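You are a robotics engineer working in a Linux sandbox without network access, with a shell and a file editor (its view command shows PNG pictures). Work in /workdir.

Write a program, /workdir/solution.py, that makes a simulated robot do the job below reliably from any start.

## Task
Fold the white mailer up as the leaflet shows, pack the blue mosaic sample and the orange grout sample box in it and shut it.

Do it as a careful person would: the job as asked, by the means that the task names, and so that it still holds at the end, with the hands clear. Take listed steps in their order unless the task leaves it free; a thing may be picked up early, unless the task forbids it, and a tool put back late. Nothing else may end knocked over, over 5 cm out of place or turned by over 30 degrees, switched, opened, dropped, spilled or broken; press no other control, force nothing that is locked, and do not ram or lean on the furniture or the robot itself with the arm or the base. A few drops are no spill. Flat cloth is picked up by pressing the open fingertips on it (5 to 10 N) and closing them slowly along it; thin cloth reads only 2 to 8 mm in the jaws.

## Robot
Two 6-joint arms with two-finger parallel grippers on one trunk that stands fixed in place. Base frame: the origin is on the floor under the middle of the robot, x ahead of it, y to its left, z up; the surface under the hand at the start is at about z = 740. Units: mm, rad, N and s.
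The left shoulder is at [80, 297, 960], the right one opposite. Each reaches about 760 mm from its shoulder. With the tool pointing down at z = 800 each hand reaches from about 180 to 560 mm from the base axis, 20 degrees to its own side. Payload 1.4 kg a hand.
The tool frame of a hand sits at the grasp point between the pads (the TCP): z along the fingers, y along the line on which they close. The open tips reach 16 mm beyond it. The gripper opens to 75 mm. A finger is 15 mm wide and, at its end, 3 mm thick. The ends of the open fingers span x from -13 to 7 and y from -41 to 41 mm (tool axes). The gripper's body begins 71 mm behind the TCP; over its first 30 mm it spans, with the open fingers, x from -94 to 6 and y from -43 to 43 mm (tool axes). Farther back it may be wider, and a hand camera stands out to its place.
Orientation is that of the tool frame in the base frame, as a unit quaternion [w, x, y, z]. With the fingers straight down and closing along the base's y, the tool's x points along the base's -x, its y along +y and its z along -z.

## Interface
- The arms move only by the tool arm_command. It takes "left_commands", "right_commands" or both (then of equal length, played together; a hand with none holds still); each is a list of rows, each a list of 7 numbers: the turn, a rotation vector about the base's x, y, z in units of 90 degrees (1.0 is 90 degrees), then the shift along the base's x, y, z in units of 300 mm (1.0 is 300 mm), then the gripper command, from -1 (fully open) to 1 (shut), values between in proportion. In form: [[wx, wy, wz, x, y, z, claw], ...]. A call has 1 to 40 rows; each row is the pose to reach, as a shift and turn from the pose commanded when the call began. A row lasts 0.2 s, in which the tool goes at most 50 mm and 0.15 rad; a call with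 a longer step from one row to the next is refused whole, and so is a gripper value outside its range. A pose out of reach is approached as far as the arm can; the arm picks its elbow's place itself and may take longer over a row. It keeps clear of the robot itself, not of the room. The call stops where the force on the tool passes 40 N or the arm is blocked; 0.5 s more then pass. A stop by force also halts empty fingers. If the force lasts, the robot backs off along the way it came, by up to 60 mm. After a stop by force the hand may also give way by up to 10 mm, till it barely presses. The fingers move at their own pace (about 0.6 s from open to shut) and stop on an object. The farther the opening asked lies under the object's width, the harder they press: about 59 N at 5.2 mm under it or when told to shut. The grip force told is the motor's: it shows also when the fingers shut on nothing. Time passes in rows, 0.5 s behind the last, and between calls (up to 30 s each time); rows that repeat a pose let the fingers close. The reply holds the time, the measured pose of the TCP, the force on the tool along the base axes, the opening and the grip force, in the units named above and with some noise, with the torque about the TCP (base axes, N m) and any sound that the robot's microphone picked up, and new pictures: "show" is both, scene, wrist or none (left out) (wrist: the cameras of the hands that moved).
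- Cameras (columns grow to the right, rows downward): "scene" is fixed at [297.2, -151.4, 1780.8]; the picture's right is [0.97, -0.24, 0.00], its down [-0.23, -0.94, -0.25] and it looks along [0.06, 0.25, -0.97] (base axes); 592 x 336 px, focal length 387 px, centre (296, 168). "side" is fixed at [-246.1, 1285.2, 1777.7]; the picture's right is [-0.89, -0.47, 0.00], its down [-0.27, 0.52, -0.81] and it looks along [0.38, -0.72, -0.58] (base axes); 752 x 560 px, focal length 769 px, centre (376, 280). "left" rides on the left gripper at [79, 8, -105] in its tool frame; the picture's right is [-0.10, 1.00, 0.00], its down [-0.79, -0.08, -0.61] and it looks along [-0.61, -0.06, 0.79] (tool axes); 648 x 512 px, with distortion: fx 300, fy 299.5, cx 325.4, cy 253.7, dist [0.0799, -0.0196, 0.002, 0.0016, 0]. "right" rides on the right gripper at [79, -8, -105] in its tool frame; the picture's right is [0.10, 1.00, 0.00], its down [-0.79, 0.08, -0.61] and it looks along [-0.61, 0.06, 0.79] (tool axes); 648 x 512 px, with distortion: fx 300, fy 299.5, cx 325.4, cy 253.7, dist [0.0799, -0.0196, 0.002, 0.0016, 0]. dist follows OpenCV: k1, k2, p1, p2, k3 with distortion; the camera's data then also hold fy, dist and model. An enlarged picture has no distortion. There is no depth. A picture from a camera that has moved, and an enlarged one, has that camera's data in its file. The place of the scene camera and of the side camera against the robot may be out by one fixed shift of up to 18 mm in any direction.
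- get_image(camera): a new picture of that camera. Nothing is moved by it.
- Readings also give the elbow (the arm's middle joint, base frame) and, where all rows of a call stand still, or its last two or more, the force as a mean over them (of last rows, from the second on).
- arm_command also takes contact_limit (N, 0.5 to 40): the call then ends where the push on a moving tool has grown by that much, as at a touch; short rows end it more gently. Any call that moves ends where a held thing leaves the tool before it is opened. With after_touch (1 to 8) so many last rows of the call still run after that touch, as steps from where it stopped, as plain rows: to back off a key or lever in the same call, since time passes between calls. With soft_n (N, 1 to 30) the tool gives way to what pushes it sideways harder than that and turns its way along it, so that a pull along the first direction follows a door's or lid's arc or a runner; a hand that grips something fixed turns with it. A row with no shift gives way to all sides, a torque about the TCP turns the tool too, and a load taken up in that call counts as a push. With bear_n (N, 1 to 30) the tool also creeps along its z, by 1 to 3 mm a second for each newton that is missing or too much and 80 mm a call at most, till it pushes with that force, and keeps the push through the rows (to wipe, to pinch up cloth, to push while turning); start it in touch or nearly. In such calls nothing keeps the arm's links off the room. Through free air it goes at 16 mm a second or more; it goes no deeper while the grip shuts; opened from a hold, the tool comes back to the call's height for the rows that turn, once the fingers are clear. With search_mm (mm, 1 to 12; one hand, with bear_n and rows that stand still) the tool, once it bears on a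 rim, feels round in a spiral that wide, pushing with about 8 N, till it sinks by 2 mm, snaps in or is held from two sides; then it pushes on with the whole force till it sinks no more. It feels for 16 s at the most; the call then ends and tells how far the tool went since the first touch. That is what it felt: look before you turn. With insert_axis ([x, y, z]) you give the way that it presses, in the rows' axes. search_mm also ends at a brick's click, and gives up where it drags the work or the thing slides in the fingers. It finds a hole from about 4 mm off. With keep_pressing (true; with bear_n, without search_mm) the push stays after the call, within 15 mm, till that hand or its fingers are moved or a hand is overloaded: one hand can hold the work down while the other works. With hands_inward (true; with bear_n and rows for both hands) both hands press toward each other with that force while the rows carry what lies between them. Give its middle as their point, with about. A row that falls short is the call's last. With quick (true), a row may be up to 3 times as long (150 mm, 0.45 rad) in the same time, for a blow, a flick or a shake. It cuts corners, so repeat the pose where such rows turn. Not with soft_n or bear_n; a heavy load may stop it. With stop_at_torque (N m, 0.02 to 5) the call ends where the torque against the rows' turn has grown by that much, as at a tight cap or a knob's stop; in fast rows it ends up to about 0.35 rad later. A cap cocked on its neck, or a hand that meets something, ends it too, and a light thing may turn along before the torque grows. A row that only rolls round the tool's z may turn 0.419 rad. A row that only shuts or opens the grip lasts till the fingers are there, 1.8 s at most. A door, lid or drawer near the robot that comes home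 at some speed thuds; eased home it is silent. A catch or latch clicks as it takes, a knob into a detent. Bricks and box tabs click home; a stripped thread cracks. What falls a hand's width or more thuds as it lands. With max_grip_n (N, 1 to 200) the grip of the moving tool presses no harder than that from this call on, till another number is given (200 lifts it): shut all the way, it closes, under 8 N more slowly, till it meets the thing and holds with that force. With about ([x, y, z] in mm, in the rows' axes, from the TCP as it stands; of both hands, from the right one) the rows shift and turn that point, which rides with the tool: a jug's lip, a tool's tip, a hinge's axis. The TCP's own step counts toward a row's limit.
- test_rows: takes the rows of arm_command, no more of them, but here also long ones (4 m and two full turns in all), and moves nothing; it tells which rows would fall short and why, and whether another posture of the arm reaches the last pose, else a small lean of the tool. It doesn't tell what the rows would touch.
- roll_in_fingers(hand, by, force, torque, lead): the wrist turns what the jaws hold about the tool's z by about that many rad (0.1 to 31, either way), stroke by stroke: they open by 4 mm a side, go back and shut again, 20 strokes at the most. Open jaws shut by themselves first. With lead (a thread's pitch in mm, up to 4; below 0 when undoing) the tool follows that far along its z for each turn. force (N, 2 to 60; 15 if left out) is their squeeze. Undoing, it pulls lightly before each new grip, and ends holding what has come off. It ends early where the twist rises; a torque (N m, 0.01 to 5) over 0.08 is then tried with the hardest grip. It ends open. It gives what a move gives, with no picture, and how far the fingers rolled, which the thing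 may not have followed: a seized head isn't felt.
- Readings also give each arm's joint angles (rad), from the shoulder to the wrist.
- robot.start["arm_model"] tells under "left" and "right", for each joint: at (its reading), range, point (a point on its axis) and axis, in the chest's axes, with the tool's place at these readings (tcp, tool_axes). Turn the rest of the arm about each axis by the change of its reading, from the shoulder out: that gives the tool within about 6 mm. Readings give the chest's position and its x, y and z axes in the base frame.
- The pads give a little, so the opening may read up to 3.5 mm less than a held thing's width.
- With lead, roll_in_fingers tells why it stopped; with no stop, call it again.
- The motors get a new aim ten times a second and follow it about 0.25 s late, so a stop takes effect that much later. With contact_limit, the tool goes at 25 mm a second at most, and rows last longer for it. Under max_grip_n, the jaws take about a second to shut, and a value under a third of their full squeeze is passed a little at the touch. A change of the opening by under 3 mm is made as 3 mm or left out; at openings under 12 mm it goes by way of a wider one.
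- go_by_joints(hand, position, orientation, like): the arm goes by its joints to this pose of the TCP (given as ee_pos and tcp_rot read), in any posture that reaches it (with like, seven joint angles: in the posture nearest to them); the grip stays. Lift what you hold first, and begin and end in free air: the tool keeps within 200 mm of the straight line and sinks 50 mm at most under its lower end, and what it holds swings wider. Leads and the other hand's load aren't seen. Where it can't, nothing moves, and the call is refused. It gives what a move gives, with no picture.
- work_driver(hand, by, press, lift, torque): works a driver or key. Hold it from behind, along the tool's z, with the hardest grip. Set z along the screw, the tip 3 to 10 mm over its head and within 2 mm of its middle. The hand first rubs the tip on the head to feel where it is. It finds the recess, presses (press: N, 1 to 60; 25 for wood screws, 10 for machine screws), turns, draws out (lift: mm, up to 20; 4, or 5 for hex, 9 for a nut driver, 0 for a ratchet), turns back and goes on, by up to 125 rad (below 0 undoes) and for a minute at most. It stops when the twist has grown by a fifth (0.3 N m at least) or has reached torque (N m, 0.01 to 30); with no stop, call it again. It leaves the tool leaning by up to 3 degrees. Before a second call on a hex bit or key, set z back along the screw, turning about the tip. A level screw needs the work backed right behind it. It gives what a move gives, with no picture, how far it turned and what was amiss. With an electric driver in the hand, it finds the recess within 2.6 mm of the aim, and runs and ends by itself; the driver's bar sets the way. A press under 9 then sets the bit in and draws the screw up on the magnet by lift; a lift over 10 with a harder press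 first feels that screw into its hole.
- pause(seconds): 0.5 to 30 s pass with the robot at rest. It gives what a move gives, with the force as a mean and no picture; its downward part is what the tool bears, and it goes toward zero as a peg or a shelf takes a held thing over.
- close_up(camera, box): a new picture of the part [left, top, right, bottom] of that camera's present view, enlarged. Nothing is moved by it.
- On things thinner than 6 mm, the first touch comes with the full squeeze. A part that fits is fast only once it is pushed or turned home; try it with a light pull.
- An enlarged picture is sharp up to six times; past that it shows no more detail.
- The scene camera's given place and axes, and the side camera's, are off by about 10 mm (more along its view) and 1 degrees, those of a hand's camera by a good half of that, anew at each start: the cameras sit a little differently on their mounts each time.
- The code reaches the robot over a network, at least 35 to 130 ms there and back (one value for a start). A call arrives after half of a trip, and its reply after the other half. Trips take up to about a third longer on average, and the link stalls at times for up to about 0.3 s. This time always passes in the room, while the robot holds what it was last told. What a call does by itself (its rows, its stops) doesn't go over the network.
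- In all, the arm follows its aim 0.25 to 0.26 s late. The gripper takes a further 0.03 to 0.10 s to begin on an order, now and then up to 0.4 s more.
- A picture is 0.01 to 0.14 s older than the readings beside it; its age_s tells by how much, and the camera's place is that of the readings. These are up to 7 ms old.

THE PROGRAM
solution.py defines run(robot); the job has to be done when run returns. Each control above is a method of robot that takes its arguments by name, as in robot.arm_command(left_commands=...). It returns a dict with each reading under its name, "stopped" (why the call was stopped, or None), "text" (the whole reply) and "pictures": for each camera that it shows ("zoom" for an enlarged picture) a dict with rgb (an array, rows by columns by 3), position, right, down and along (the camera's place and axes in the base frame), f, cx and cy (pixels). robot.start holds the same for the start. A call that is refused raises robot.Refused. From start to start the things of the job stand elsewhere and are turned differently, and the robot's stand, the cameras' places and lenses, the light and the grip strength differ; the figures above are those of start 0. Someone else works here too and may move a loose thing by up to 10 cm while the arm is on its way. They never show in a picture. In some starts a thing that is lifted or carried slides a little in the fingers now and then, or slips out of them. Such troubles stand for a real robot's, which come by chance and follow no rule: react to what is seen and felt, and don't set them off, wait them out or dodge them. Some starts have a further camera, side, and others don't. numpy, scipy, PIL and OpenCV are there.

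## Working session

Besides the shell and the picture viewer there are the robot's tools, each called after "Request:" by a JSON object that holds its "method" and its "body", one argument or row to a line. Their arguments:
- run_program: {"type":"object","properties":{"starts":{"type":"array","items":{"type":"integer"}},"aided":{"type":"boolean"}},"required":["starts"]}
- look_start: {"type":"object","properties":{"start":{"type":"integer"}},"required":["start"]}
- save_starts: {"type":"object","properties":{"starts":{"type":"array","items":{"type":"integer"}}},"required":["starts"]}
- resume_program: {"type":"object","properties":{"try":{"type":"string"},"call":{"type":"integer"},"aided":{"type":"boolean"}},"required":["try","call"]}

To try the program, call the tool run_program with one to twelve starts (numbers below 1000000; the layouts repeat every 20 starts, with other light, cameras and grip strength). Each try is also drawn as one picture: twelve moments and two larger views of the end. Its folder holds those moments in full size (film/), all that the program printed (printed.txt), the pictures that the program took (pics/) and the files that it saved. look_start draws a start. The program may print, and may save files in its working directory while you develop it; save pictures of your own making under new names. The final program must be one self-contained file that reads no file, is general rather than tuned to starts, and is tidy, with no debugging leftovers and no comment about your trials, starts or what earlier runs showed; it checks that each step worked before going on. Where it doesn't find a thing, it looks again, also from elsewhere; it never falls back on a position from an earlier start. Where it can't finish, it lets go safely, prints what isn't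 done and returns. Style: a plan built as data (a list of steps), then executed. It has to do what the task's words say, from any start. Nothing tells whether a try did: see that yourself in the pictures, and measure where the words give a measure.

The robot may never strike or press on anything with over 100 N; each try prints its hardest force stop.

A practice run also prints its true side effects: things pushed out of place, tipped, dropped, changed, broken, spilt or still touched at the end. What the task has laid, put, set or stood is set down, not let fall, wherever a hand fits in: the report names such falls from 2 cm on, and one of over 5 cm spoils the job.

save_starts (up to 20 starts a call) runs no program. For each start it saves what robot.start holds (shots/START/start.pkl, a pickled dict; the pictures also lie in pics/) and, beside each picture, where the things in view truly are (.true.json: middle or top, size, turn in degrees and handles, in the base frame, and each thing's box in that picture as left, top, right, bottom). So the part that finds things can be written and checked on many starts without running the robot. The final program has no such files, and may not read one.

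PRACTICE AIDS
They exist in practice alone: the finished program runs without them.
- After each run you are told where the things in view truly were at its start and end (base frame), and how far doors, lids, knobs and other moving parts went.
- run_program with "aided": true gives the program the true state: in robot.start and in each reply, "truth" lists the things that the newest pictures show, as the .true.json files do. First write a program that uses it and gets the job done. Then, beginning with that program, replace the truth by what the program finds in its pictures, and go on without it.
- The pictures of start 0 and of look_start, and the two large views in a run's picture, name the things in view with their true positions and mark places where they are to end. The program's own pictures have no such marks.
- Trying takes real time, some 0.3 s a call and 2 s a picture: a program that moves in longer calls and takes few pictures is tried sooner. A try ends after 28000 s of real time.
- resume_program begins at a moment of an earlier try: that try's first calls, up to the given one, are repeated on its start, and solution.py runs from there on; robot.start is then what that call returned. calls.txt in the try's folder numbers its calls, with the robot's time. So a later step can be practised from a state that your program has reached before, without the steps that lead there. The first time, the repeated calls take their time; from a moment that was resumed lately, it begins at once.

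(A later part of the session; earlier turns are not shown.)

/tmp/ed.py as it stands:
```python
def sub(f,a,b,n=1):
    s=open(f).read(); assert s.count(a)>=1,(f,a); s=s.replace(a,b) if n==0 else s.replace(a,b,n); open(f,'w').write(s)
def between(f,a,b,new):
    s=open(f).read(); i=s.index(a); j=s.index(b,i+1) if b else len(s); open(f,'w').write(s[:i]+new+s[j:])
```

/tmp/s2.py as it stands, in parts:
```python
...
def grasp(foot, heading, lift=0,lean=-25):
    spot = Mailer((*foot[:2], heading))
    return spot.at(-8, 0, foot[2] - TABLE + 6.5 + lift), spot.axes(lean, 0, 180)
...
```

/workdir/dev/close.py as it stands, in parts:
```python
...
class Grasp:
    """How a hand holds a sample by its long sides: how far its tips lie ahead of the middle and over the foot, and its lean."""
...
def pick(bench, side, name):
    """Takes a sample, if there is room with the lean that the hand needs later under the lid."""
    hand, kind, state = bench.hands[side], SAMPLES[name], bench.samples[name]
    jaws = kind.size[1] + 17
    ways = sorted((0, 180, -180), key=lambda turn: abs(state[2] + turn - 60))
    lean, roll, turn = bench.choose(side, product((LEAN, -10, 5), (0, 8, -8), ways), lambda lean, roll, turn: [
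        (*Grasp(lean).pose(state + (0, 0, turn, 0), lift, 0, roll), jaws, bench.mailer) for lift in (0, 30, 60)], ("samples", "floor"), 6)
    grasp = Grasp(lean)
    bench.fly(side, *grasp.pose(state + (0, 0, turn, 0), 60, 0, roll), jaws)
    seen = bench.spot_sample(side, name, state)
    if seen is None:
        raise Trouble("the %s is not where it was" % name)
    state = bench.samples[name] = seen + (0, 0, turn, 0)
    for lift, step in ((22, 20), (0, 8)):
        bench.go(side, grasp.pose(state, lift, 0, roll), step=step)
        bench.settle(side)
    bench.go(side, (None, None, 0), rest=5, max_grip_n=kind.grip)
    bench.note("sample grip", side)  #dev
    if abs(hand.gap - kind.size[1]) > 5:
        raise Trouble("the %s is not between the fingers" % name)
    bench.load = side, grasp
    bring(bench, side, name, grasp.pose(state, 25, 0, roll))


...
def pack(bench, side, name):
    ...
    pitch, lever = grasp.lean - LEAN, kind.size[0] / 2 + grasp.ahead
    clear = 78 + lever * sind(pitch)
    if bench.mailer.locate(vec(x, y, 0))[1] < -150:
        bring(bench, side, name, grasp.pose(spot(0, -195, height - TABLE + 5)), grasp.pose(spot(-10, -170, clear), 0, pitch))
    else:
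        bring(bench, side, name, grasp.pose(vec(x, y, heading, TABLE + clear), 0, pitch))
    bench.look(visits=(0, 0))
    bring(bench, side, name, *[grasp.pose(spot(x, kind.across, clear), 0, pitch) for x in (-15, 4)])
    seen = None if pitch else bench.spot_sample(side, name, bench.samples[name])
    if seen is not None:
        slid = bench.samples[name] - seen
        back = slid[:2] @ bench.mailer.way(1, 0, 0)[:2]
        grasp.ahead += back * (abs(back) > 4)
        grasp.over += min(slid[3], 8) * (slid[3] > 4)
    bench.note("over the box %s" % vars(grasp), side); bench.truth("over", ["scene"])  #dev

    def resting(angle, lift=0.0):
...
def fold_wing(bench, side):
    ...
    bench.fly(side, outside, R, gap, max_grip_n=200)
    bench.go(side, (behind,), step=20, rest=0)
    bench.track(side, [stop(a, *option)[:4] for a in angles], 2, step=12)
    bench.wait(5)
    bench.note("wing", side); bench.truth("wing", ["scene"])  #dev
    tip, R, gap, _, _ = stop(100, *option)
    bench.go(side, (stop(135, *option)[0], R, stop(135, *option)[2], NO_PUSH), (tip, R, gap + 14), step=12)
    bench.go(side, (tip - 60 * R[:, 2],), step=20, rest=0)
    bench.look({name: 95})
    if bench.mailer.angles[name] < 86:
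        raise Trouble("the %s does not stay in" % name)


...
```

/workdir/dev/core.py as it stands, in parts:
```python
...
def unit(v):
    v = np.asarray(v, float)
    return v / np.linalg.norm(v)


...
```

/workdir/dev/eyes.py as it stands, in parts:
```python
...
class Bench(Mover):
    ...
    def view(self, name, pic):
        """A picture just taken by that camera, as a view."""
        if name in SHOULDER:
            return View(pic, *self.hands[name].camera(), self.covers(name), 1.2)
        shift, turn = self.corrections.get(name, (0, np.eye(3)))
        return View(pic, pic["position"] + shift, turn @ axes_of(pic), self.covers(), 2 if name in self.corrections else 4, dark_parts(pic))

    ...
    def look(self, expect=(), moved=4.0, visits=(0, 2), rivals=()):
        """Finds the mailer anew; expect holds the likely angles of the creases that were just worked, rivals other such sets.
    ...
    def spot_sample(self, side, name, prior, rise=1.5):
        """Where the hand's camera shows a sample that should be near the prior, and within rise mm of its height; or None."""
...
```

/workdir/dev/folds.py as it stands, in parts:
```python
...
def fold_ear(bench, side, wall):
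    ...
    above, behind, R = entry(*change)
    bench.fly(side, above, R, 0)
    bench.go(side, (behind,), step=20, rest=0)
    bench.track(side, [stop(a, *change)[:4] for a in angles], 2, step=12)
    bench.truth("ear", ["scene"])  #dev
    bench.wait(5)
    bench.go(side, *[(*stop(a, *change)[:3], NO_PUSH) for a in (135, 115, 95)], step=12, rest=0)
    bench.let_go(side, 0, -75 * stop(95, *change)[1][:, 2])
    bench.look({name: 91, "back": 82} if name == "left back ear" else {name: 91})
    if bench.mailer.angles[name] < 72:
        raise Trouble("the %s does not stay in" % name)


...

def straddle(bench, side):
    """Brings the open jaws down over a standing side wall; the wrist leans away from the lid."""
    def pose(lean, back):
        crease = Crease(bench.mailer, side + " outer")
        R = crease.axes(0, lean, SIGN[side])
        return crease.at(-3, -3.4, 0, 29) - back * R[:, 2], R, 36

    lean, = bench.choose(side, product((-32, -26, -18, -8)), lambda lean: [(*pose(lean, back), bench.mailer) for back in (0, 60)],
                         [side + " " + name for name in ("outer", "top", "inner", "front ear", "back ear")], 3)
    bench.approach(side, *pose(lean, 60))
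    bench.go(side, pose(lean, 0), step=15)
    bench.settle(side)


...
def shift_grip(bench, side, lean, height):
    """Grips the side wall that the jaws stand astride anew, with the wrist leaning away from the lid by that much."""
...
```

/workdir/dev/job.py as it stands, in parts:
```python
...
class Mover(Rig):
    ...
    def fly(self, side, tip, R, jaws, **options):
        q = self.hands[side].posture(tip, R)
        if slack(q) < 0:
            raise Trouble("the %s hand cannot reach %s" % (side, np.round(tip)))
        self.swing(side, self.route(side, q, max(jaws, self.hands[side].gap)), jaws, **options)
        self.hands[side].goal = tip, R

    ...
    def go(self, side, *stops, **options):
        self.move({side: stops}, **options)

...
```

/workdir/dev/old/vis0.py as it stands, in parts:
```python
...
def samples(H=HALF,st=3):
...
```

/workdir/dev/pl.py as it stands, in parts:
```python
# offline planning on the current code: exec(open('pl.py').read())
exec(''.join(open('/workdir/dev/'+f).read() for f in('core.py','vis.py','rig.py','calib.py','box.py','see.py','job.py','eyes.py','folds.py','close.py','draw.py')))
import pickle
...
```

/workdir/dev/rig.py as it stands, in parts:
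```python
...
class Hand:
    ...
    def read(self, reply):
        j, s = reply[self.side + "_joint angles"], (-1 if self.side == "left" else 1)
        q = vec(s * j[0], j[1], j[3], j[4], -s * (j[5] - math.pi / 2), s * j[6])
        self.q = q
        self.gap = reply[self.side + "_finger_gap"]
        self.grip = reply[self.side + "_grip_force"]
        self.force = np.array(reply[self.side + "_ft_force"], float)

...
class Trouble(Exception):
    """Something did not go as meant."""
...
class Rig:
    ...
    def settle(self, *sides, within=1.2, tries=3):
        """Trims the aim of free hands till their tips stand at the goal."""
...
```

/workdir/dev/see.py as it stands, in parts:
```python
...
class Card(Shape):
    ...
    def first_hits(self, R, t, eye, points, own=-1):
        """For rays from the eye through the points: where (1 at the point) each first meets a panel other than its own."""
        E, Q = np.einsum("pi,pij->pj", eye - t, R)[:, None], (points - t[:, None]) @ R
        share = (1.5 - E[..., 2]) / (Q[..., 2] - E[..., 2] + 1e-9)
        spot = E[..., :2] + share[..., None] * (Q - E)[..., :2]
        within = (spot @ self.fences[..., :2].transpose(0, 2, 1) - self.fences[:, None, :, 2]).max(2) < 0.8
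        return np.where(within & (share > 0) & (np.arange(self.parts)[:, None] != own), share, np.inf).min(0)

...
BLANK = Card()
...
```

```bash
cd /workdir/dev; cat see.py dev3.py; cat dry3.py mock.py
```

```text
# ---------------------------------------------------------------- seeing

NAMES = list(PANELS)


def turns(axis, degrees):
    return Rotation.from_rotvec(np.outer(np.radians(degrees), axis)).as_matrix()


def branch(name):
    """The panels that turn with this one."""
    return [NAMES.index(name)] + [k for child in NAMES if PANELS[child][0] == name for k in branch(child)]


def slot(name):
    """Where a crease's angle stands in the mailer's state."""
    return NAMES.index(name) + 2


def state_of(mailer):
    return np.r_[mailer.place, [mailer.angles[name] for name in NAMES[1:]]]


def mailer_of(state):
    return Mailer(state[:3], zip(NAMES[1:], state[3:]))


def grid(state, ranges):
    """States round this one; ranges maps an index of the state to (reach, step)."""
    axes = [step * np.arange(-int(reach / step), int(reach / step) + 1) for reach, step in ranges.values()]
    states = np.tile(state, (math.prod(map(len, axes)), 1))
    states[:, list(ranges)] += np.stack(np.meshgrid(*axes), -1).reshape(len(states), -1)
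    return states


class View:
    """A picture, where it was taken from (give or take doubt mm), and the balls and the blind pixels that hide things in it."""

    def __init__(self, pic, eye, axes, balls, doubt, blind=np.zeros((1, 1))):
        self.pic, self.eye, self.axes, self.doubt, self.blind, self.cache = pic, eye, axes, doubt, blind, {}
        self.size = vec(*pic["rgb"].shape[1::-1])
        balls = balls[np.linalg.norm(balls[:, :3] - eye, axis=1) > balls[:, 3] + 12]
        self.centres, self.radii = balls[:, :3] - eye, balls[:, 3]

    def pixels(self, points):
        return project(self.pic, (points - self.eye) @ self.axes)

    def shows(self, points):
        ways = points - self.eye
        far, uv = np.linalg.norm(ways, axis=1)[:, None], self.pixels(points)
        along = ways / far @ self.centres.T
        hidden = (along > 0) & (along < far + self.radii) & ((self.centres ** 2).sum(1) - along ** 2 < self.radii ** 2)
        within = (ways @ self.axes[:, 2] > 25) & (uv > 5).all(1) & (uv < self.size - 5).all(1)
        return within & ~hidden.any(1) & (sample(self.blind, uv, 0) == 0)

    def normals(self, points, along, outward):
        uv = self.pixels(points)
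        n = (self.pixels(points + along) - uv)[:, ::-1] * [1, -1]
        return n * (np.sign(((self.pixels(points + outward) - uv) * n).sum(1)) / (np.linalg.norm(n, axis=1) + 1e-9))[:, None]

    def slopes(self, tint):
        """The gradient of a mix of the colours' logarithms; shading cancels in it."""
        if tint not in self.cache:
            mix = np.log(cv2.GaussianBlur(self.pic["rgb"].astype(np.float32), (0, 0), 0.8) + 10) @ np.float32(tint)
            self.cache[tint] = cv2.Sobel(mix, -1, 1, 0) / 8, cv2.Sobel(mix, -1, 0, 1) / 8
        return self.cache[tint]

    def steps(self, tint, uv, n):
        gx, gy = (sample(g, uv) for g in self.slopes(tint))
        return gx * n[..., 0] + gy * n[..., 1] - 1.2 * np.abs(gx * n[..., 1] - gy * n[..., 0])

    def step_maps(self, tint, radius):
        """For 16 directions: how clear a step lies within radius of each pixel, from 0 to 255."""
        if (tint, radius) not in self.cache:
            if radius:
                disc = cv2.getStructuringElement(cv2.MORPH_ELLIPSE, (2 * radius + 1,) * 2)
                maps = [cv2.blur(cv2.dilate(m, disc), (radius | 1,) * 2) for m in self.step_maps(tint, 0)]
            else:
                (gx, gy), ways = self.slopes(tint), [(cosd(a), sind(a)) for a in np.arange(0, 360, 22.5)]
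                maps = [np.clip((gx * c + gy * s - np.abs(gx * s - gy * c) - 0.012) * 7000, 0, 255).astype(np.uint8) for c, s in ways]
            self.cache[tint, radius] = np.array(maps)
        return self.cache[tint, radius]

    def support(self, tint, uv, n, radius):
        sector = np.round(np.arctan2(n[..., 1], n[..., 0]) * 8 / math.pi).astype(int) % 16
        u, v = (np.clip(uv[..., i], 0, self.size[i] - 1).astype(int) for i in (0, 1))
        return self.step_maps(tint, int(np.clip(round(radius), 1, 30)))[sector, v, u] / 255


class Shape:
    """A thing whose rims show as steps of colour. Its state begins with x, y and heading."""
    tint, parts = (1, 0, -1), 1

    def places(self, states, local, owner):
        R, t = self.posed(states)
        points = np.empty((len(states), len(local), 3))
        for k in np.unique(owner):
            points[:, owner == k] = local[owner == k] @ R[:, k].transpose(0, 2, 1) + t[:, k, None]
        return points

    def scores(self, views, state, states, slop, parts=None):
        """How well each of the states, which lie round state, explains the views; slop is in mm."""
        total = np.zeros(len(states))
        for view in views:
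            local, owner, n = self.rims(view, state)
            mine = np.flatnonzero(np.isin(owner, range(self.parts) if parts is None else parts))
            stride = len(mine) * len(states) // 1500000 + 1
            local, owner, n = (a[mine[::stride]] for a in (local, owner, n))
            if len(local):
                scale = view.pic["f"] / np.median((self.places(state[None], local, owner)[0] - view.eye) @ view.axes[:, 2])
                uv = view.pixels(self.places(states, local, owner))
                total += stride * (view.support(self.tint, uv, n, scale * math.hypot(slop, 0.6 * view.doubt)) - 0.35).sum(1)
        return total

    def leverage(self, view, state):
        """The rim points' pixels, normals and parts, and how far they move with each part of the state and a shift of the camera."""
        local, owner, n = self.rims(view, state)
        points = self.places(state + 0.05 * np.vstack([np.zeros(len(state)), np.eye(len(state))]), local, owner)
        uv = view.pixels(np.concatenate([points, points[0] + 0.05 * np.eye(3)[:, None]]))
        return uv[0], n, owner, ((uv[1:] - uv[0]) * n).sum(2).T / 0.05

    @staticmethod
    def information(view, J, weights):
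        """What weighted rim points tell of the state, with the camera's own error taken out."""
        H = J.T @ (J * weights[:, None])
        gain = np.linalg.solve(H[-3:, -3:] + np.eye(3) / view.doubt ** 2, H[-3:, :-3]).T
        return H[:-3, :-3] - gain @ H[-3:, :-3], gain

    def refine(self, views, prior, spread, state):
        """Fits the state to the nearest steps."""
        shifts = np.zeros((len(views), 3))
        for reach in (6, 4, 3, 2.5, 2):
            H, g, counts, parts = np.diag(spread ** -2.0), (prior - state) / spread ** 2, np.zeros((2, self.parts)), []
            for view, shift in zip(views, shifts):
                uv, n, owner, J = self.leverage(view, state)
                s = (J[:, -3:] @ shift)[:, None] + np.arange(-reach, reach + 0.01, 0.5)
                steps = view.steps(self.tint, uv[:, None] + s[..., None] * n[:, None], n[:, None])
                rows, k = np.arange(len(s)), np.argmax(np.minimum(steps, 0.06 + 0.2 * steps) * (1 - 0.4 * np.linspace(-1, 1, s.shape[1]) ** 2), 1)
                inside, k = (k > 0) & (k < s.shape[1] - 1), np.clip(k, 1, s.shape[1] - 2)
                a, b, c = (steps[rows, k + i] for i in (-1, 0, 1))
                miss = s[rows, k] + 0.5 * np.clip(0.5 * (a - c) / np.minimum(a - 2 * b + c, -1e-4), -1, 1)
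                found = inside * np.clip((b - 0.012) / 0.02, 0, 1) / (1 + ((miss - J[:, -3:] @ shift) / (0.6 * reach)) ** 4)
                weights = found / 1.5 ** 2
                part, gain = self.information(view, J, weights)
                pull = J.T @ (weights * miss)
                H, g = H + part, g + pull[:-3] - gain @ pull[-3:]
                counts += [np.bincount(owner, w, self.parts) for w in (None, found)]
                parts.append((J, weights, miss))
            change = np.linalg.solve(H, g)
            state = state + change
            for view, shift, (J, weights, miss) in zip(views, shifts, parts):
                K = J[:, -3:] * weights[:, None]
                shift[:] = np.linalg.solve(K.T @ J[:, -3:] + np.eye(3) / view.doubt ** 2, K.T @ (miss - J[:, :-3] @ change))
        return Fit(state, H, *counts)

    def home_in(self, views, state, reach, turn, parts=None):
        """The best place within reach mm and turn degrees, from coarse to fine."""
        slop = 9
        while slop > 1.5:
            slop = np.clip(reach / 5, 1.5, 8)
            step, best = math.degrees(slop / self.radius), []
            for middle in grid(state, {2: (turn + 8, 16) if turn > 8 else (0, 1)}):
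                states = grid(middle, {0: (reach, slop), 1: (reach, slop), 2: (min(turn, 8), min(step, 8))})
                merit = self.scores(views, middle, states, 0.8 * slop, parts) - 4 * ((states - state) ** 2)[:, :2].sum(1) / reach ** 2
                best.append((merit.max(), tuple(states[np.argmax(merit)])))
            state, reach, turn = vec(*max(best)[1]), 1.5 * slop, 1.5 * step
        return state


class Fit:
    """A fitted state, its information, and for each part how many rim points were sought and found."""

    def __init__(self, state, information, sought, found):
        self.state, self.information, self.sought, self.found = state, information, sought, found
        self.doubt, self.merit = np.sqrt(np.diag(np.linalg.inv(information))), (found - 0.35 * sought).sum()

    def seen(self, parts=slice(None), least=8, share=0.45):
        return self.found[parts].sum() >= max(least, share * self.sought[parts].sum())


def rim_points():
    """Points round each panel on the flat blank: x, y, outward normal, panel, and whether they lie on a crease."""
    rows = []
    for k, (name, (_, _, _, outline)) in enumerate(PANELS.items()):
        creases = [(vec(*p), vec(*way)) for other, (parent, p, way, _) in PANELS.items() if parent and name in (other, parent)]
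        for a, b, n in zip(np.array(outline, float), np.roll(outline, -1, 0), BORDERS[name][0]):
            count = int(np.linalg.norm(b - a) / 6)
            bent = any(abs((a - p) @ way) + abs((b - p) @ way) < 0.1 for p, way in creases)
            for x, y in (a + (b - a) * (i + 0.5) / count for i in range(count)):
                notch, tab = x < -126 and abs(y) < 11, abs(y) > 233 and 20 < abs(x) < 47
                if not (notch or tab or name.endswith("top") or name == "floor"):
                    rows.append((x, y, *n, k, bent))
    slots = product((-42, -34, -26, 26, 34, 42), (1, -1), ((99, -1), (94.6, 1)))
    return np.array(rows + [(x, s * y, 0, s * n, 0, False) for x, s, (y, n) in slots], float)


class Card(Shape):
    """The mailer: white faces against the warmer table and their own brown cut edges."""
    parts, radius = len(NAMES), 170
    rim = rim_points()
    fences = np.array([np.resize(np.column_stack(BORDERS[name]), (7, 3)) for name in NAMES])

    def posed(self, states):
        R, t = [turns(UP, states[:, 2])], [np.column_stack([states[:, :2], np.full(len(states), TABLE)])]
        for name in NAMES[1:]:
            parent, point, way, _ = PANELS[name]
            R0, t0, hinge, angles = R[NAMES.index(parent)], t[NAMES.index(parent)], vec(*point, 1.5), states[:, slot(name)]
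            R.append(R0 @ turns(cross(vec(*way, 0), UP), angles if np.ptp(angles) else angles[:1]))
            t.append(t0 + R0 @ hinge - R[-1] @ hinge)
        return np.stack(R, 1), np.stack(t, 1)

    def first_hits(self, R, t, eye, points, own=-1):
        """For rays from the eye through the points: where (1 at the point) each first meets a panel other than its own."""
        E, Q = np.einsum("pi,pij->pj", eye - t, R)[:, None], (points - t[:, None]) @ R
        share = (1.5 - E[..., 2]) / (Q[..., 2] - E[..., 2] + 1e-9)
        spot = E[..., :2] + share[..., None] * (Q - E)[..., :2]
        within = (spot @ self.fences[..., :2].transpose(0, 2, 1) - self.fences[:, None, :, 2]).max(2) < 0.8
        return np.where(within & (share > 0) & (np.arange(self.parts)[:, None] != own), share, np.inf).min(0)

    def rims(self, view, state):
        """The rim points that should show a step: their places in their panels' frames, their panels, their normals in the picture."""
        (R,), (t,) = self.posed(state[None])
        owner, bent = self.rim[:, 4].astype(int), self.rim[:, 5] > 0
        F, shift = R[owner], t[owner]
        inner = np.einsum("ni,ni->n", view.eye - shift, F[:, :, 2]) > 1.5
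        local = np.column_stack([self.rim[:, :2] + 1.5 * self.rim[:, 2:4] * bent[:, None], CARD * inner])
        points, outward = np.einsum("nij,nj->ni", F, local) + shift, np.einsum("nij,nj->ni", F[:, :, :2], self.rim[:, 2:4])
        along, back = np.cross(outward, F[:, :, 2]), view.eye - points
        far, across = np.linalg.norm(back, axis=1), np.cross(along, back)
        across *= (np.sign((across * outward).sum(1)) / (np.linalg.norm(across, axis=1) + 1e-9))[:, None]
        keep = view.shows(points) & ~(bent & inner) & (np.abs((along * back).sum(1)) < 0.92 * far)
        keep[keep] = self.first_hits(R, t, view.eye, (points - outward)[keep], owner[keep]) > 1 - 1 / far[keep]
        brown = ~bent & ((outward * back).sum(1) > 0.35 * far) | (owner == 0)
        keep[keep] = brown[keep] | np.isinf(self.first_hits(R, t, view.eye, (points + 3 * across)[keep], owner[keep]))
        return local[keep], owner[keep], view.normals(points[keep], along[keep], across[keep])

    def fit(self, views, prior, moved, doubted=()):
        """Seeks the state round the prior: its place by moved mm, the doubted creases widely, the others a little."""
        spread = vec(moved, moved, moved / 3, *[10 if name in doubted else 0.01 if name.endswith(("outer", "top", "inner")) else 2 for name in NAMES[1:]])
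        sure = [k for k in range(self.parts) if not any(k in branch(name) for name in doubted)]
        state = self.home_in(views, prior, 2.5 * moved, min(moved * 0.8, 40), sure)
        for share, slop in ((2.5, 3), (0.7, 1.5)):
            for name in sorted({"back", "lid", *doubted}, key=NAMES.index):
                pair = [slot(n) for n in (name, {"back": "lid", "lid": "flap"}.get(name, name))]
                states = grid(state, {k: (share * spread[k], slop / 2) for k in pair})
                state = states[np.argmax(self.scores(views, state, states, slop, branch(name)) - 1.5 * (((states - prior) / spread) ** 2).sum(1))]
        return self.refine(views, prior, spread, state)

    def sweep(self, views, state, name):
        """The state with that crease at its best angle of all."""
        best = []
        for angle in range(0, 121, 15):
            middle = np.where(np.arange(len(state)) == slot(name), angle, state)
            states = grid(middle, {slot(name): (7.5, 1.5)})
            merit = self.scores(views, middle, states, 2, branch(name))
            best.append((merit.max(), tuple(states[np.argmax(merit)])))
        return vec(*max(best)[1])

    def explain(self, views, prior, moved, doubted):
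        """Like fit, but seeks farther for the mailer, or for any panel, that is not where it should be."""
        fit, doubted = self.fit(views, prior, moved, doubted), list(doubted)
< truncated lines 264-270 >
....seen(branch(name)):
                    fit, doubted = other, doubted + [name]
        return fit


BLANK = Card()


class Block(Shape):
    """A sample, known by the outline of its coloured part; its state ends with the height of its foot."""
    radius, screen = 55, None

    def __init__(self, size, coloured, tint, grip, weight, across):
        self.size, self.tint, self.grip, self.weight, self.across = vec(*size), tint, grip, weight, across
        rows = []
        for k, i, j in product(range(3), (1, -1), (1, -1)):
            along, a, b = np.roll(np.eye(3), -k, 0) * [[1], [i], [j]]
            for s in np.arange(3.5, coloured[k] - 3, 4):
                rows.append([(a + b - along - UP) * coloured / 2 + size[2] * UP + s * along, along, a, b])
        self.rim = np.array(rows)

    def posed(self, states):
        return turns(UP, states[:, 2])[:, None], states[:, None, [0, 1, 3]]

    def rims(self, view, state):
        points, along, a, b = (self.rim @ rz(state[2]).T).transpose(1, 0, 2)
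        points = points + state[[0, 1, 3]]
        facing = [(face * (view.eye - points)).sum(1) > 0 for face in (a, b)]
        keep = (facing[0] != facing[1]) & view.shows(points)
        if self.screen is not None:
            (R,), (t,) = BLANK.posed(state_of(self.screen)[None])
            for lower in (0, 7):
                keep &= BLANK.first_hits(R, t, view.eye, points + lower * unit(view.eye - points.mean(0)) * (1, 1, 0)) > 1
        return self.rim[keep, 0], np.zeros(keep.sum(), int), view.normals(points[keep], along[keep], (a + b)[keep])

    def fit(self, views, prior, reach, turn, rise):
        state = self.home_in(views, prior, reach, turn)
        states = grid(state, {0: (6, 2), 1: (6, 2), 3: (1.5 * rise, 4)})
        state = states[np.argmax(self.scores(views, state, states, 1.5) - ((states[:, 3] - prior[3]) / 6) ** 2)]
        return self.refine(views, np.r_[state[:3], prior[3]], vec(10, 10, 10, rise), state)

    def search(self, views, middle):
        """The best fit within some 200 mm of that point."""
        tiles = grid(vec(*middle[:2], 0, middle[2]), {0: (130, 130), 1: (130, 130)})
        return max((self.fit(views, tile, 72, 82, 8) for tile in tiles), key=lambda fit: fit.merit)


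SAMPLES = {"blue mosaic sample": Block((105, 50, 17), (100.6, 45.6, 0), (1, 0, -1), grip=30, weight=2.0, across=35),
           "orange grout sample box": Block((90, 46, 18), (90, 46, 18), (-1, 2, -1), grip=9, weight=0.5, across=-35)}


def dark_parts(pic):
    """The pixels that show the robot's dark body."""
    value = cv2.GaussianBlur(pic["rgb"].max(2), (0, 0), 1.5)
    return cv2.erode((value < 0.42 * np.percentile(value, 90)).astype(np.uint8), np.ones((9, 9)))


def cover(side, q, gap, margin):
    """Balls that hide what an arm hides."""
    _, _, P, _ = chain(side, q)
    balls = np.vstack([arm_balls(side, q, gap), beads(P[2], P[1], 42, 8)])
    return balls + np.outer(margin + 0.25 * balls[:, 3], (0, 0, 0, 1))


import pickle, base64, zlib, builtins, traceback, time
np.set_printoptions(precision=1,suppress=True,linewidth=190)
def print(*a,**k):
    with open('out.txt','a') as f: builtins.print(*a,file=f)
KEYS={'front wall':'front','back wall':'back','lid':'lid','tuck flap':'flap','lid flap':'flap','flap':'flap'}
for _s in('left','right'): KEYS.update({_s+' front ear':_s+' front ear',_s+' back ear':_s+' back ear',_s+' outer wall':_s+' outer',_s+' wall top':_s+' top',_s+' inner wall':_s+' inner',_s+' lid wing':_s+' wing'})
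def abbr(k): return ''.join(w[0] for w in k.split()).upper()+('l' if k=='flap' else '')
def jpg(pic): return {**pic,'rgb':cv2.imencode('.png',pic['rgb'])[1]}
class Dev(Bench):
    n=0; verbose=False; bias=None; k=0
    def call(s,name,**a):
        r=Rig.call(s,name,**a); s.n+=1; s.now=r.get('t') or getattr(s,'now',0)
        if name in('arm_command','pause'):
            s.T={}
            odd=[l[:150] for l in r['text'].split('\n') if l and not l.startswith(('left_','right_','t:','chest','left joints','right joints','stops so far'))]
            if odd: print('TEXT',s.n,odd)
        s.T={**getattr(s,'T',{}),**{t['name']:t for t in r.get('truth',[])}}
        return r
    def send(s,aims,*a,**k):
        Bench.send(s,aims,*a,**k)
        if s.k in TRACE:
            for side in aims: s.note('trace lag %s'%np.round((s.hands[side].aim-s.hands[side].q)*1000).astype(int).tolist(),side)
    def choose(s,side,*a,**k):
        o=Bench.choose(s,side,*a,**k); print('   choose',side,'%.0f'%s.chosen[0],s.chosen[1:]); return o
    def note(s,tag,side):
        x=s.hands[side]; p,R=x.pose(); B=rz(s.mailer.place[2])
        print(s.n,'  ',tag,side[0],'tip',B.T@(p-s.mailer.at(0,0,0)),'err',B.T@(p-x.goal[0]),'rot',np.degrees(B.T@rotvec(R@x.goal[1].T)),'F',B.T@x.felt(),'rd',B.T@x.force,'gap',x.gap,'grip',x.grip)
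    def peek(s,tag,side):
        if s.verbose: s.note(tag,side); s.truth('',['scene'])
    def true(s):
        T=getattr(s,'T',{}); ang={KEYS.get(n[13:],n):t['now'] for n,t in T.items() if 'now' in t and n[13:] in KEYS}; m=T.get('white mailer')
        if not m: return None,ang
        place=vec(*m['centre'][:2],m['yaw']+90)
        if s.bias is None and s.corrections: s.bias=s.mailer.place-place; s.pivot=place[:2].copy(); print('BIAS',s.bias)
        if s.bias is None: return place,ang
        return vec(*s.toframe(vec(*place[:2],0))[:2],place[2]+s.bias[2]),ang
    def toframe(s,p):
        o=vec(*s.pivot,0); return o+vec(*s.bias[:2],0)+rz(s.bias[2])@(vec(*p)-o)
    def truth(s,tag='',cams=None):
        if 'MOCK' in globals() or 'truth' not in s.reply and 'truth' not in s.robot.start: return
        s.fixed_view('scene',s.mailer.at(30,0,70),430); place,ang=s.true(); m=s.T.get('white mailer')
        was=getattr(s,'was',{}); print(s.n,'   T',tag,'' if place is None else (place-s.mailer.place,m['tilt']),' '.join('%s=%.1f'%(abbr(k),v) for k,v in sorted(ang.items()) if abs(v-was.get(k,0))>1.5)); s.was={**was,**ang}
    def looked(s,views,prior,moved,expect,fit):
        place,ang=s.true(); m=mailer_of(fit.state); was=getattr(s,'was',{})
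        print(s.n,'t=%.0f look'%s.now,len(views),'%d/%d'%(fit.found.sum(),fit.sought.sum()),m.place,'err',None if place is None else m.place-place,'dbt %.1f'%fit.doubt[:2].max(),
              ' '.join('%s=%.0f(%s)'%(abbr(k),m.angles[k],'%.0f'%ang[k] if k in ang else '?')+('~%.0f'%fit.doubt[slot(k)] if k in expect else '') for k in NAMES[1:] if k in expect or abs(m.angles[k]-ang.get(k,m.angles[k]))>3.5 or abs(m.angles[k]-prior[slot(k)])>5))
        s.was={**was,**ang}; s.dump('look',views,prior=prior,moved=moved,expect=dict(expect),state=fit.state,true=(place,ang))
    def dump(s,tag,views,**d):
        pickle.dump(dict(views=[(jpg(v.pic),v.eye,v.axes,np.column_stack([v.centres+v.eye,v.radii]),v.doubt) for v in views],mailer=state_of(s.mailer),**d),open('%s_%03d.pkl'%(tag,s.n),'wb'))
    def spotted(s,name,views,prior,fit):
        t=s.T.get(name); e=None
        if t and s.bias is not None: p=s.toframe(t['centre']); e=vec(*(fit.state[:2]-p[:2]),(fit.state[2]-t['yaw']-s.bias[2]+90)%180-90,fit.state[3]-p[2]+SAMPLES[name].size[2]/2)
        print(s.n,'   spot',name[:4],'%d/%d'%(fit.found.sum(),fit.sought.sum()),fit.state,'err',e,t and t['tilt']); s.dump('spot',views,name=name,prior=prior,state=fit.state,err=e)
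    def shot(s,side,shot):
        if not shot: print(s.n,'no shot',side)
    def save(s):
        d={k:v for k,v in s.__dict__.items() if k not in('robot','reply','hands','T','mailer','cameras')}; blank=lambda p:{**p,'rgb':p['rgb'].shape}
        d['load']=s.load and (s.load[0],vars(s.load[1]))
        d['hands']={h:{**x.__dict__,'pic':blank(x.pic)} for h,x in s.hands.items()}; d['mailer']=state_of(s.mailer); d['cameras']={k:blank(v) for k,v in s.cameras.items()}
        pickle.dump(d,open('state_%02d.pkl'%s.k,'wb'))
def restore(robot,d):
    g=Dev.__new__(Dev); g.__dict__.update(d); g.robot=robot; g.reply=robot.start; g.mailer=mailer_of(d['mailer']); full=lambda p:{**p,'rgb':np.zeros(p['rgb'],np.uint8)}
    if g.load: x=Grasp(0); vars(x).update(g.load[1]); g.load=g.load[0],x
    g.cameras={k:full(v) for k,v in d['cameras'].items()}; g.hands={}
    for h,v in d['hands'].items():
        x=Hand.__new__(Hand); x.__dict__.update(v); x.pic=full(x.pic); g.hands[h]=x
    return g
UNTIL=99; VERBOSE=TRACE=()
def run(robot):
    if 'STATE' in globals():
        g=restore(robot,pickle.loads(zlib.decompress(base64.b64decode(STATE))))
        if 'MOCK' not in globals():
            was={h:x.q for h,x in g.hands.items()}; g.wait(0.5)
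            off=max(np.abs(x.q-was[h]).max() for h,x in g.hands.items()); print('resume off %.3f'%off); assert off<0.04
    else: g=Dev(robot)
    try:
        while g.k<min(len(PLAN),UNTIL):
            g.save(); print('STEP',g.k,PLAN[g.k].text,'call',g.n); g.verbose=g.k in VERBOSE
            if not perform(g,PLAN[g.k]): print('FAILED',g.k); break
            if g.k==0 and 'MOCK' not in globals(): print('misfit',*['%.2f'%x.misfit for x in g.hands.values()],{k:(v[0],np.degrees(rotvec(v[1]))) for k,v in g.corrections.items()},'leaflet %.0f'%g.leaflet)
            g.k+=1
        g.save()
        if g.k<UNTIL:
            for side in sorted(SHOULDER,key=lambda side: not g.hands[side].is_free()): g.withdraw(side)
            g.truth('end'); print('END',g.k,'t=%.0f'%g.now,'cpu %.0f'%time.process_time())
    except Exception as e: print(traceback.format_exc()[-700:])
# dry run of solution.py on an ideal robot. dry3.py [-v] [layout numbers]
import sys,os,importlib.util,numpy as np,time,pickle,json,glob,inspect
D='/tmp/dry%d'%os.getpid(); os.makedirs(D,exist_ok=True); os.chdir(D)
sp=importlib.util.spec_from_file_location('solution','/workdir/solution.py'); S=importlib.util.module_from_spec(sp); sp.loader.exec_module(S); S.MOCK=True
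class Fake:
    start={}; Refused=KeyError
    def __getattr__(s,n): return lambda **k: {'text':'','stopped':None,'pictures':{}}
GAP={'raise_wall':55,'take_wall':2.5,'clamp':9,'roll_side':9,'seat_side':9,'pick':48,'take_flap':2.5,'take_side':9,'grip_side':9,'bend_back_wall':2.5}
def send(g,aims,**o):
    g.n+=1; n=max(map(len,aims.values())); last={s:h.aim for s,h in g.hands.items()}; wp=wh=99; g.now=getattr(g,'now',0)+.6
    for k in range(n):
        nxt={s:(aims[s][min(k,len(aims[s])-1)][0] if s in aims else last[s]) for s in last}
        g.now+=.2*max(S.rows_between(s,last[s],nxt[s]) for s in aims)
        m=1+int(max(np.abs(nxt[s]-last[s]).max() for s in last)/0.08)
        for t in np.arange(1,m+1)/m:
            B={s:S.arm_balls(s,last[s]+t*(nxt[s]-last[s]),g.hands[s].gap) for s in last}; a,b=B.values()
            wp=min(wp,min((S.block_distance(B[s][:,:3],(-100,-450,795),(160,450,860))-B[s][:,3]).min() for s in aims))
            wh=min(wh,(S.cdist(a[:,:3],b[:,:3])-a[:,None,3]-b[None,:,3]).min())
        last=nxt
    if wp<15 or wh<12: S.print('!! step',g.k,'platform %.0f hands %.0f'%(wp,wh))
    for s,a in aims.items():
        h=g.hands[s]; was=h.jaws; h.aim,h.jaws=a[-1]; h.q=h.posture(*h.goal); h.aim=h.q.copy(); who=[f.function for f in inspect.stack(0)]
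        if h.jaws>0: h.gap=h.jaws; h.grip=12*('pinch_ear' in who and h.jaws<66)
        elif was>0 or 'roll_side' in who or 'clamp' in who: h.gap=0 if 'fly' in who or 'pin_floor' in who or ('roll_side' in who and was<=0 and h.gap==0) else next((v for k,v in GAP.items() if k in who),0); h.grip=50
S.Dev.clicks=property(lambda s:2*s.n,lambda s,v:0)
def touch(g,side,way,far,*a,**k):
    h=g.hands[side]; g.move({side:[(h.goal[0]+way*min(far,6),None)]}); return True
def look(g,expect=(),*a,**k):
    g.mailer=(g.feel() if g.held else g.mailer).but(expect)
    if g.held: g.carry(*g.held[:2])
def calibrate(g,_):
    T={t['name']:t for t in g.robot.start['truth']}; m=T['white mailer']; g.mailer=S.Mailer((*m['centre'][:2],m['yaw']+90)); g.leaflet=max(g.mailer.at(319,y,0)[0] for y in(-80,80)); g.corrections={'scene':0}
    for s in S.SHOULDER: g.park(s)
    for s in S.SHOULDER: g.fly(s,*S.pose_over_blank(g,s),75); g.park(s)
def seek(g,side,name,middle):
    t={t['name']:t for t in g.robot.start['truth']}[name]; g.vantage(side,middle,lambda v:-np.linalg.norm((v.eye-middle)[:2]),340); g.samples[name]=S.vec(*t['centre'][:2],t['yaw'],752)
S.Rig.send=send; S.Rig.touch=touch; S.Bench.look=look; S.Bench.seek_sample=seek; S.Bench.spot_sample=lambda g,side,name,prior:prior.copy(); S.Bench.wrist_view=lambda g,s:None
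S.PLAN[0]=S.PLAN[0]._replace(action=calibrate); S.Dev.save=lambda s:0; S.ATTEMPTS=1
if '-v' not in sys.argv: S.Dev.note=lambda *a:0
for n in [int(a) for a in sys.argv[1:] if a[0]!='-'] or [3]:
    if os.path.exists('out.txt'): os.remove('out.txt')
    F=Fake(); F.start=pickle.load(open(f'/workdir/shots/{n}/start.pkl','rb'))
    F.start['truth']=[t for f in glob.glob(f'/workdir/shots/{n}/pics/*.true.json') for t in json.load(open(f))['things']]
    t=time.time(); S.run(F); o=open('out.txt').read() if os.path.exists('out.txt') else ''
    if '-v' in sys.argv: print(o)
    else:
        ch=[];k=0
        for l in o.split('\n'):
            if l.startswith('STEP'): k=l.split()[1]
            elif l.startswith('   choose'):
                c=l.split()
                if int(c[2])<8: ch.append(k+':'+c[2]+''.join(c[3:5])[2:9].strip("',("))
            elif l: ch.append('['+l+']')
        print(n,'%.0fs'%(time.time()-t),' '.join(dict.fromkeys(ch)))
# light mock for scanning places: exec(open('mock.py').read()); M(place,angles) -> bench; b.log holds the margins
exec(open('/workdir/dev/pl.py').read())
class Any(float):
    def __lt__(s,o): return False
    def __gt__(s,o): return False
class Mock(Bench):
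    def __init__(s,m):
        Bench.__init__(s,_F); s.leaflet=600; s.mailer=m; s.log=[]
        for k,h in s.hands.items(): h.q=PARK[k].copy(); h.aim=h.q.copy(); h.goal=h.pose()
    def choose(s,side,*a,**k):
        try: o=Bench.choose(s,side,*a,**k)
        except Trouble as e: s.log.append('X'+str(e)[-12:]); raise
        s.log.append('%.0f%s%s'%(s.chosen[0],'' if s.chosen[0]>15 else ':'+sh(s.chosen[1]),'' if not getattr(s,'opts',0) else str(o))); return o
    def put(s,side,tip,R,jaws=None):
        h=s.hands[side]; tip=h.goal[0] if tip is None else tip; R=h.goal[1] if R is None else R; q=h.posture(tip,R)
        if slack(q)<0: s.log.append('X reach'); raise Trouble('reach')
        h.q=q; h.aim=q.copy(); h.goal=tip,R; h.gap=Any(h.gap if jaws is None else jaws)
    def fly(s,side,tip,R,jaws,**k): s.put(side,tip,R,jaws)
    def move(s,paths,*a,**k):
        for side,stops in paths.items():
            for st in stops: s.put(side,*[*st,None,None][:3])
    def park(s,side): h=s.hands[side]; h.q=PARK[side].copy(); h.aim=h.q.copy(); h.goal=h.pose()
    def look(s,expect=(),moved=0): s.mailer=s.mailer.but(expect)
    def settle(s,*a,**k): pass
    note=truth=peek=save=wait=settle
BASE={**E4(90),'front':90,'back':88,**{s+' outer':90 for s in('left','right')},**{s+' top':88 for s in('left','right')},**{s+' inner':92 for s in('left','right')}}
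```

```bash
cd /workdir/dev; sed -n 258,274p see.py; cat > /tmp/e1.py <<'E'
exec(open('/tmp/ed.py').read())
between('close.py','''    grasp = Grasp(lean)
    bench.fly(side, *grasp.pose(state + (0, 0, turn, 0), 60''','''    bench.go(side, (None, None, 0), rest=5, max_grip_n=kind.grip)''','''    grasp, state = Grasp(lean), state + (0, 0, turn, 0)
    bench.fly(side, *grasp.pose(state, 60, 0, roll), jaws)
    for lifts in ((60, 24), (24, 0)):
        state = bench.spot_sample(side, name, state)
        if state is None:
            raise Trouble("the %s is not where it was" % name)
        bench.samples[name] = state
        bench.go(side, *[grasp.pose(state, lift, 0, roll) for lift in lifts], step=10)
        bench.settle(side)
''')
sub('close.py','seen = None if pitch else bench.spot_sample(side, name, bench.samples[name])','seen = None if pitch else bench.spot_sample(side, name, bench.samples[name], 8)')
sub('close.py','bench.look({name: 95})','bench.look({name: 95}, rivals=[{name: first}])')
sub('folds.py','''    bench.look({name: 91, "back": 82} if name == "left back ear" else {name: 91})''','''    leaning = {"back": 82} if name == "left back ear" else {}
    bench.look({name: 91, **leaning}, rivals=[{name: first, **leaning}])''')
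sub('folds.py','''        straddle(bench, side)
    shift_grip(bench, side, -28, 25)''','''        straddle(bench, side)
    else:
        bench.look(visits=(0, 0))
    shift_grip(bench, side, -28, 25)''')
sub('see.py','''            for lower in (0, 7):
                keep &= BLANK.first_hits(R, t, view.eye, points + lower * unit(view.eye - points.mean(0)) * (1, 1, 0)) > 1''','''            for nearer in (0, 7):
                keep &= BLANK.first_hits(R, t, view.eye, points + nearer * unit(view.eye - points.mean(0)) * (1, 1, 0)) > 1''')
E
python3 /tmp/e1.py; cat box.py; cat ov.sh lg.sh sv.py
```

```text
            best.append((merit.max(), tuple(states[np.argmax(merit)])))
        return vec(*max(best)[1])

    def explain(self, views, prior, moved, doubted):
        """Like fit, but seeks farther for the mailer, or for any panel, that is not where it should be."""
        fit, doubted = self.fit(views, prior, moved, doubted), list(doubted)
        if not fit.seen(least=40, share=0.55):
            other = self.fit(views, prior, 45, doubted)
            fit = other if other.merit > fit.merit + 15 else fit
        for k, name in enumerate(NAMES):
            if k and (fit.sought[k] >= 8 or name in doubted) and not fit.seen([k], 5, 0.4):
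                other = self.fit(views, self.sweep(views, fit.state, name), 3, doubted + [name])
                if other.merit > fit.merit + 6 and other.seen(branch(name)):
                    fit, doubted = other, doubted + [name]
        return fit




# ---------------------------------------------------------------- the mailer as hinged panels

def mailer_panels():
    """name: (parent, a point of its crease, the way from the crease to its far edge, outline on the flat blank)."""
    def band(a, b, half):
        return [(a, -half), (b, -half), (b, half), (a, half)]

    panels = {"floor": (None, (0, 0), (1, 0), band(-64, 64, 103)),
              "front": ("floor", (-64, 0), (-1, 0), band(-126.7, -64, 100)),
              "back": ("floor", (64, 0), (1, 0), band(64, 127, 100)),
              "lid": ("back", (127, 0), (1, 0), band(127, 251, 92)),
              "flap": ("lid", (251, 0), (1, 0), [(251, -87.5), (296, -87.5), (309.5, -73), (309.5, 73), (296, 87.5), (251, 87.5)])}
    ear = [(67.3, 100), (125, 100), (122.5, 135), (110.2, 159.5), (67.3, 159.5)]
    wing = [(129.5, 92), (245, 92), (227.5, 146), (183, 146), (165.8, 136.3), (147.5, 122.6), (135.2, 109.5)]
    for side, s in (("left", 1), ("right", -1)):
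        for name, parent, crease, outline in (
                ("front ear", "front", 100, [(-x, y) for x, y in ear]), ("back ear", "back", 100, ear), ("wing", "lid", 92, wing),
                ("outer", "floor", 103, [(-65.5, 103), (65.5, 103), (65.5, 166), (-65.5, 166)]),
                ("top", side + " outer", 166, [(-62, 166), (62, 166), (62, 173), (-62, 173)]),
                ("inner", side + " top", 173, [(-61.5, 173), (61.5, 173), (58.2, 233.6), (-58.2, 233.6)])):
            panels[side + " " + name] = (parent, (0, s * crease), (0, s), [(x, s * y) for x, y in outline])
    return panels


PANELS = mailer_panels()
CARD = 3.0
UP, DOWN = vec(0, 0, 1), vec(0, 0, -1)


def folded(angles):
    """Each panel's turn and shift from the flat blank, in the mailer's frame."""
    frames = {"floor": (np.eye(3), np.zeros(3))}
    for name, (parent, point, way, _) in PANELS.items():
        if parent:
            R0, t0 = frames[parent]
            R, p = rot(cross(vec(*way, 0), UP) * math.radians(angles.get(name, 0))), vec(*point, 1.5)
            frames[name] = R0 @ R, t0 + R0 @ (p - R @ p)
    return frames


def half_planes(outline):
    P = np.array(outline, float)
    N = (np.roll(P, -1, 0) - P)[:, ::-1] * [1, -1]
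    N *= np.sign(((P - P.mean(0)) * N).sum(1))[:, None] / np.linalg.norm(N, axis=1)[:, None]
    return N, (N * P).sum(1)


BORDERS = {name: half_planes(panel[3]) for name, panel in PANELS.items()}


def panel_distance(name, frame_, points):
    Q = (points - frame_[1]) @ frame_[0]
    N, d = BORDERS[name]
    beside, above = (Q[:, :2] @ N.T - d).max(1), np.abs(Q[:, 2] - 1.5) - 1.5
    return np.hypot(np.maximum(beside, 0), np.maximum(above, 0)) + np.minimum(np.maximum(beside, above), 0)


# ---------------------------------------------------------------- the robot as balls

def beads(a, b, radius, count):
    return np.column_stack([np.linspace(a, b, count), np.full(count, radius)])


def finger_balls():
    balls = []
    for depth in (1.5, 4, 7, 10, 14, 18, 23, 28, 34, 41, 49, 58, 68):
        r = np.interp(depth, (0, 16, 36, 56, 66), (3, 6, 12, 22, 27)) / 2
        back = np.interp(depth, (0, 16, 36, 51, 66), (-6, -20, -41, -58, -96))
        balls.append(beads((back + r, r, -depth), (6 - r, r, -depth), r, math.ceil((6 - back) / r / 1.7)))
    return np.vstack(balls)


FINGER = finger_balls()
PALM = np.vstack([beads((-82, y, -96), (-6, y, -96), 14, 5) for y in (-30, -10, 10, 30)]
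                 + [beads((-44, 0, -125), (-44, 0, -200), 29, 5), beads((0, 0, -134), (65, 0, -134), 7, 6)])


def fingers(gap):
    finger = FINGER + [0, gap / 2, 0, 0]
    return np.vstack([finger, finger * [1, -1, 1, 1]])


def arm_balls(side, q, gap):
    """Balls (x, y, z, radius) that fill the hand and the arm; the two fingers come first."""
    tip, R, P, A = chain(side, q)
    tool = np.vstack([fingers(gap), PALM, [85, 8 if side == "left" else -8, -134, 22]])
    tool[:, :3] = tip + tool[:, :3] @ R.T
    return np.vstack([tool, beads(P[4] - 20 * A[4], P[4] + 65 * A[4], 30, 5),
                      beads(P[3], 0.6 * P[3] + 0.4 * P[4] + 40 * A[4], 32, 3), beads(P[3], P[2], 32, 9)])


def block_distance(points, low, high):
    d = np.maximum(vec(*low) - points, points - vec(*high))
    return np.linalg.norm(np.maximum(d, 0), axis=1) + np.minimum(d.max(1), 0)


def trunk_room(balls, wrist=15):
    return block_distance(balls[:, :3], (-100, -450, 795), (160, 450, 860)) - balls[:, 3] - np.where(balls[:, 3] < 30, 15, wrist)


def off_trunk(side, q, jaws, wrist):
    """The aim that is eased, as by a push from the trunk, so far that the robot accepts it."""
    for _ in range(30):
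        balls = arm_balls(side, q, jaws)
        room = trunk_room(balls, wrist)
        k = np.argmin(room)
        if room[k] > 1:
            break
        way = unit(vec(10, 0, 0) + np.maximum(balls[k, :3] - (160, 450, 860), 0))
        slope = np.array([(arm_balls(side, q + e, jaws)[k, :3] - balls[k, :3]) @ way for e in 1e-3 * np.eye(6)]) / 1e-3
        q = q + min(1.5 - room[k], 10) * slope / STIFFNESS / (slope @ (slope / STIFFNESS))
    return q


class Mailer:
    """Where the mailer lies (x, y, heading), how far each crease is folded, and how far its left side is tilted up."""

    def __init__(self, place, angles=(), tilt=0.0):
        self.place, self.angles, self.tilt = np.array(place, float), {**dict.fromkeys(PANELS, 0.0), **dict(angles)}, tilt

    def but(self, angles=(), **changes):
        return Mailer(**{**vars(self), **changes, "angles": {**self.angles, **dict(angles)}})

    def way(self, *v):
        return rz(self.place[2]) @ vec(*v)

    def at(self, *p):
        return vec(*self.place[:2], TABLE) + self.way(*p)

    def locate(self, point):
        return (point - self.at(0, 0, 0)) @ rz(self.place[2])

    def axes(self, x, y, spin):
        """Tool axes: the wrist leans x degrees toward the lid and y to the left; the camera is turned by spin from the lid's side."""
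        return rz(self.place[2]) @ ry(x) @ rx(-y) @ frame(DOWN, (cosd(spin), sind(spin), 0))

    def frames(self):
        B, T, edge = rz(self.place[2]), rx(self.tilt), vec(0, -103 * np.sign(self.tilt), 1.5)
        return {name: (B @ T @ R, self.at(*(edge + T @ (t - edge)))) for name, (R, t) in folded(self.angles).items()}


class Crease:
    """Places and tool axes round a panel's crease; angles count from the panel lying flat."""

    def __init__(self, mailer, name):
        parent, point, way, outline = PANELS[name]
        R, t = mailer.frames()[parent]
        self.width = ((np.array(outline) - point) @ way).max()
        self.stiffness = np.ptp(np.array(outline) @ np.abs(way[::-1])) * 0.0218
        self.origin, self.out, self.up = R @ vec(*point, 1.5) + t, R @ vec(*way, 0), R[:, 2]
        self.along = R @ vec(abs(way[1]), abs(way[0]), 0)

    def ray(self, angle):
        return self.out * cosd(angle) + self.up * sind(angle)

    def at(self, along, radius, angle=0, above=0):
        return self.origin + along * self.along + radius * self.ray(angle) + above * self.ray(angle + 90)

    def axes(self, roll, lean, flip):
        """Jaws across the crease: square to a panel at the angle roll, leaning along the crease."""
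        y, z = flip * self.ray(roll), -cosd(lean) * self.ray(roll + 90) - sind(lean) * self.along
        return np.column_stack([cross(y, z), y, z])

    def locate(self, point):
        d = point - self.origin
        return d @ self.along, d @ self.out, d @ self.up

    def angle_of(self, way):
        return (math.degrees(math.atan2(way @ self.up, way @ self.out)) + 90) % 360 - 90
#!/bin/bash
# ov.sh NNN : overview of troubles in a run
for d in /workdir/runs/$1_start*; do echo "== ${d##*_}"; awk '/^STEP/{k=$2; next} /^(   choose|[0-9]+ |BIAS|misfit| )/{next} /heard: click/{next} {print "  "k": "substr($0,1,'${2:-170}')}' $d/out.txt | uniq -c | sed 's/^ *//' | head -${3:-14}; done
#!/bin/bash
# lg.sh RUN_startN from to [lines]
awk '/^STEP '$2' /{p=1} /^STEP '$3' /{p=0} p' /workdir/runs/$1/out.txt | sed 's/ rot \[[^]]*\]//; s/ rd \[[^]]*\]//; s/(array(\[//; s/\]), / /; s/  */ /g; s/\[ /[/g' | grep -v "^[0-9]* T [-0-9. ,]* 0) $" | cut -c1-190 | head -${4:-70}
# sv.py files... : overlay of saved look/spot pickles -> /tmp/m.png
exec(open('/workdir/dev/pl.py').read())
import sys
def load(f):
    d=pickle.load(open(f,'rb')); d['V']=[View({**p,'rgb':cv2.imdecode(p['rgb'],1)},e,a,b,w) for p,e,a,b,w in d['views']]; return d
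def overlay(v,shape,state,size=400):
    local,owner,n=shape.rims(v,state); uv=v.pixels(shape.places(state[None],local,owner)[0])
    c=(uv.min(0)+uv.max(0))/2 if len(uv) else v.size/2; r=max(60,np.ptp(uv,axis=0).max()*0.7) if len(uv) else 200; k=size/2/r
    im=cv2.warpAffine(v.pic['rgb'],np.array([[k,0,size/2-k*(c[0]-.5)],[0,k,size/2-k*(c[1]-.5)]]),(size,size),flags=cv2.INTER_CUBIC)
    for p in (uv-c)*k+size/2: cv2.circle(im,(int(p[0]),int(p[1])),1,(255,0,255),-1)
    return im
if __name__=='__main__' and len(sys.argv)>1:
    ims=[]
    for f in sys.argv[1:]:
        d=load(f); sh=SAMPLES[d['name']] if 'name' in d else BLANK
        if 'name' in d: sh.screen=mailer_of(d['mailer'])
        ims+=[overlay(v,sh,d['state']) for v in d['V']]
    ims+=[ims[0]*0]*(-len(ims)%3); cv2.imwrite('/tmp/m.png',np.vstack([np.hstack(ims[i:i+3]) for i in range(0,len(ims),3)])[...,::-1])
```

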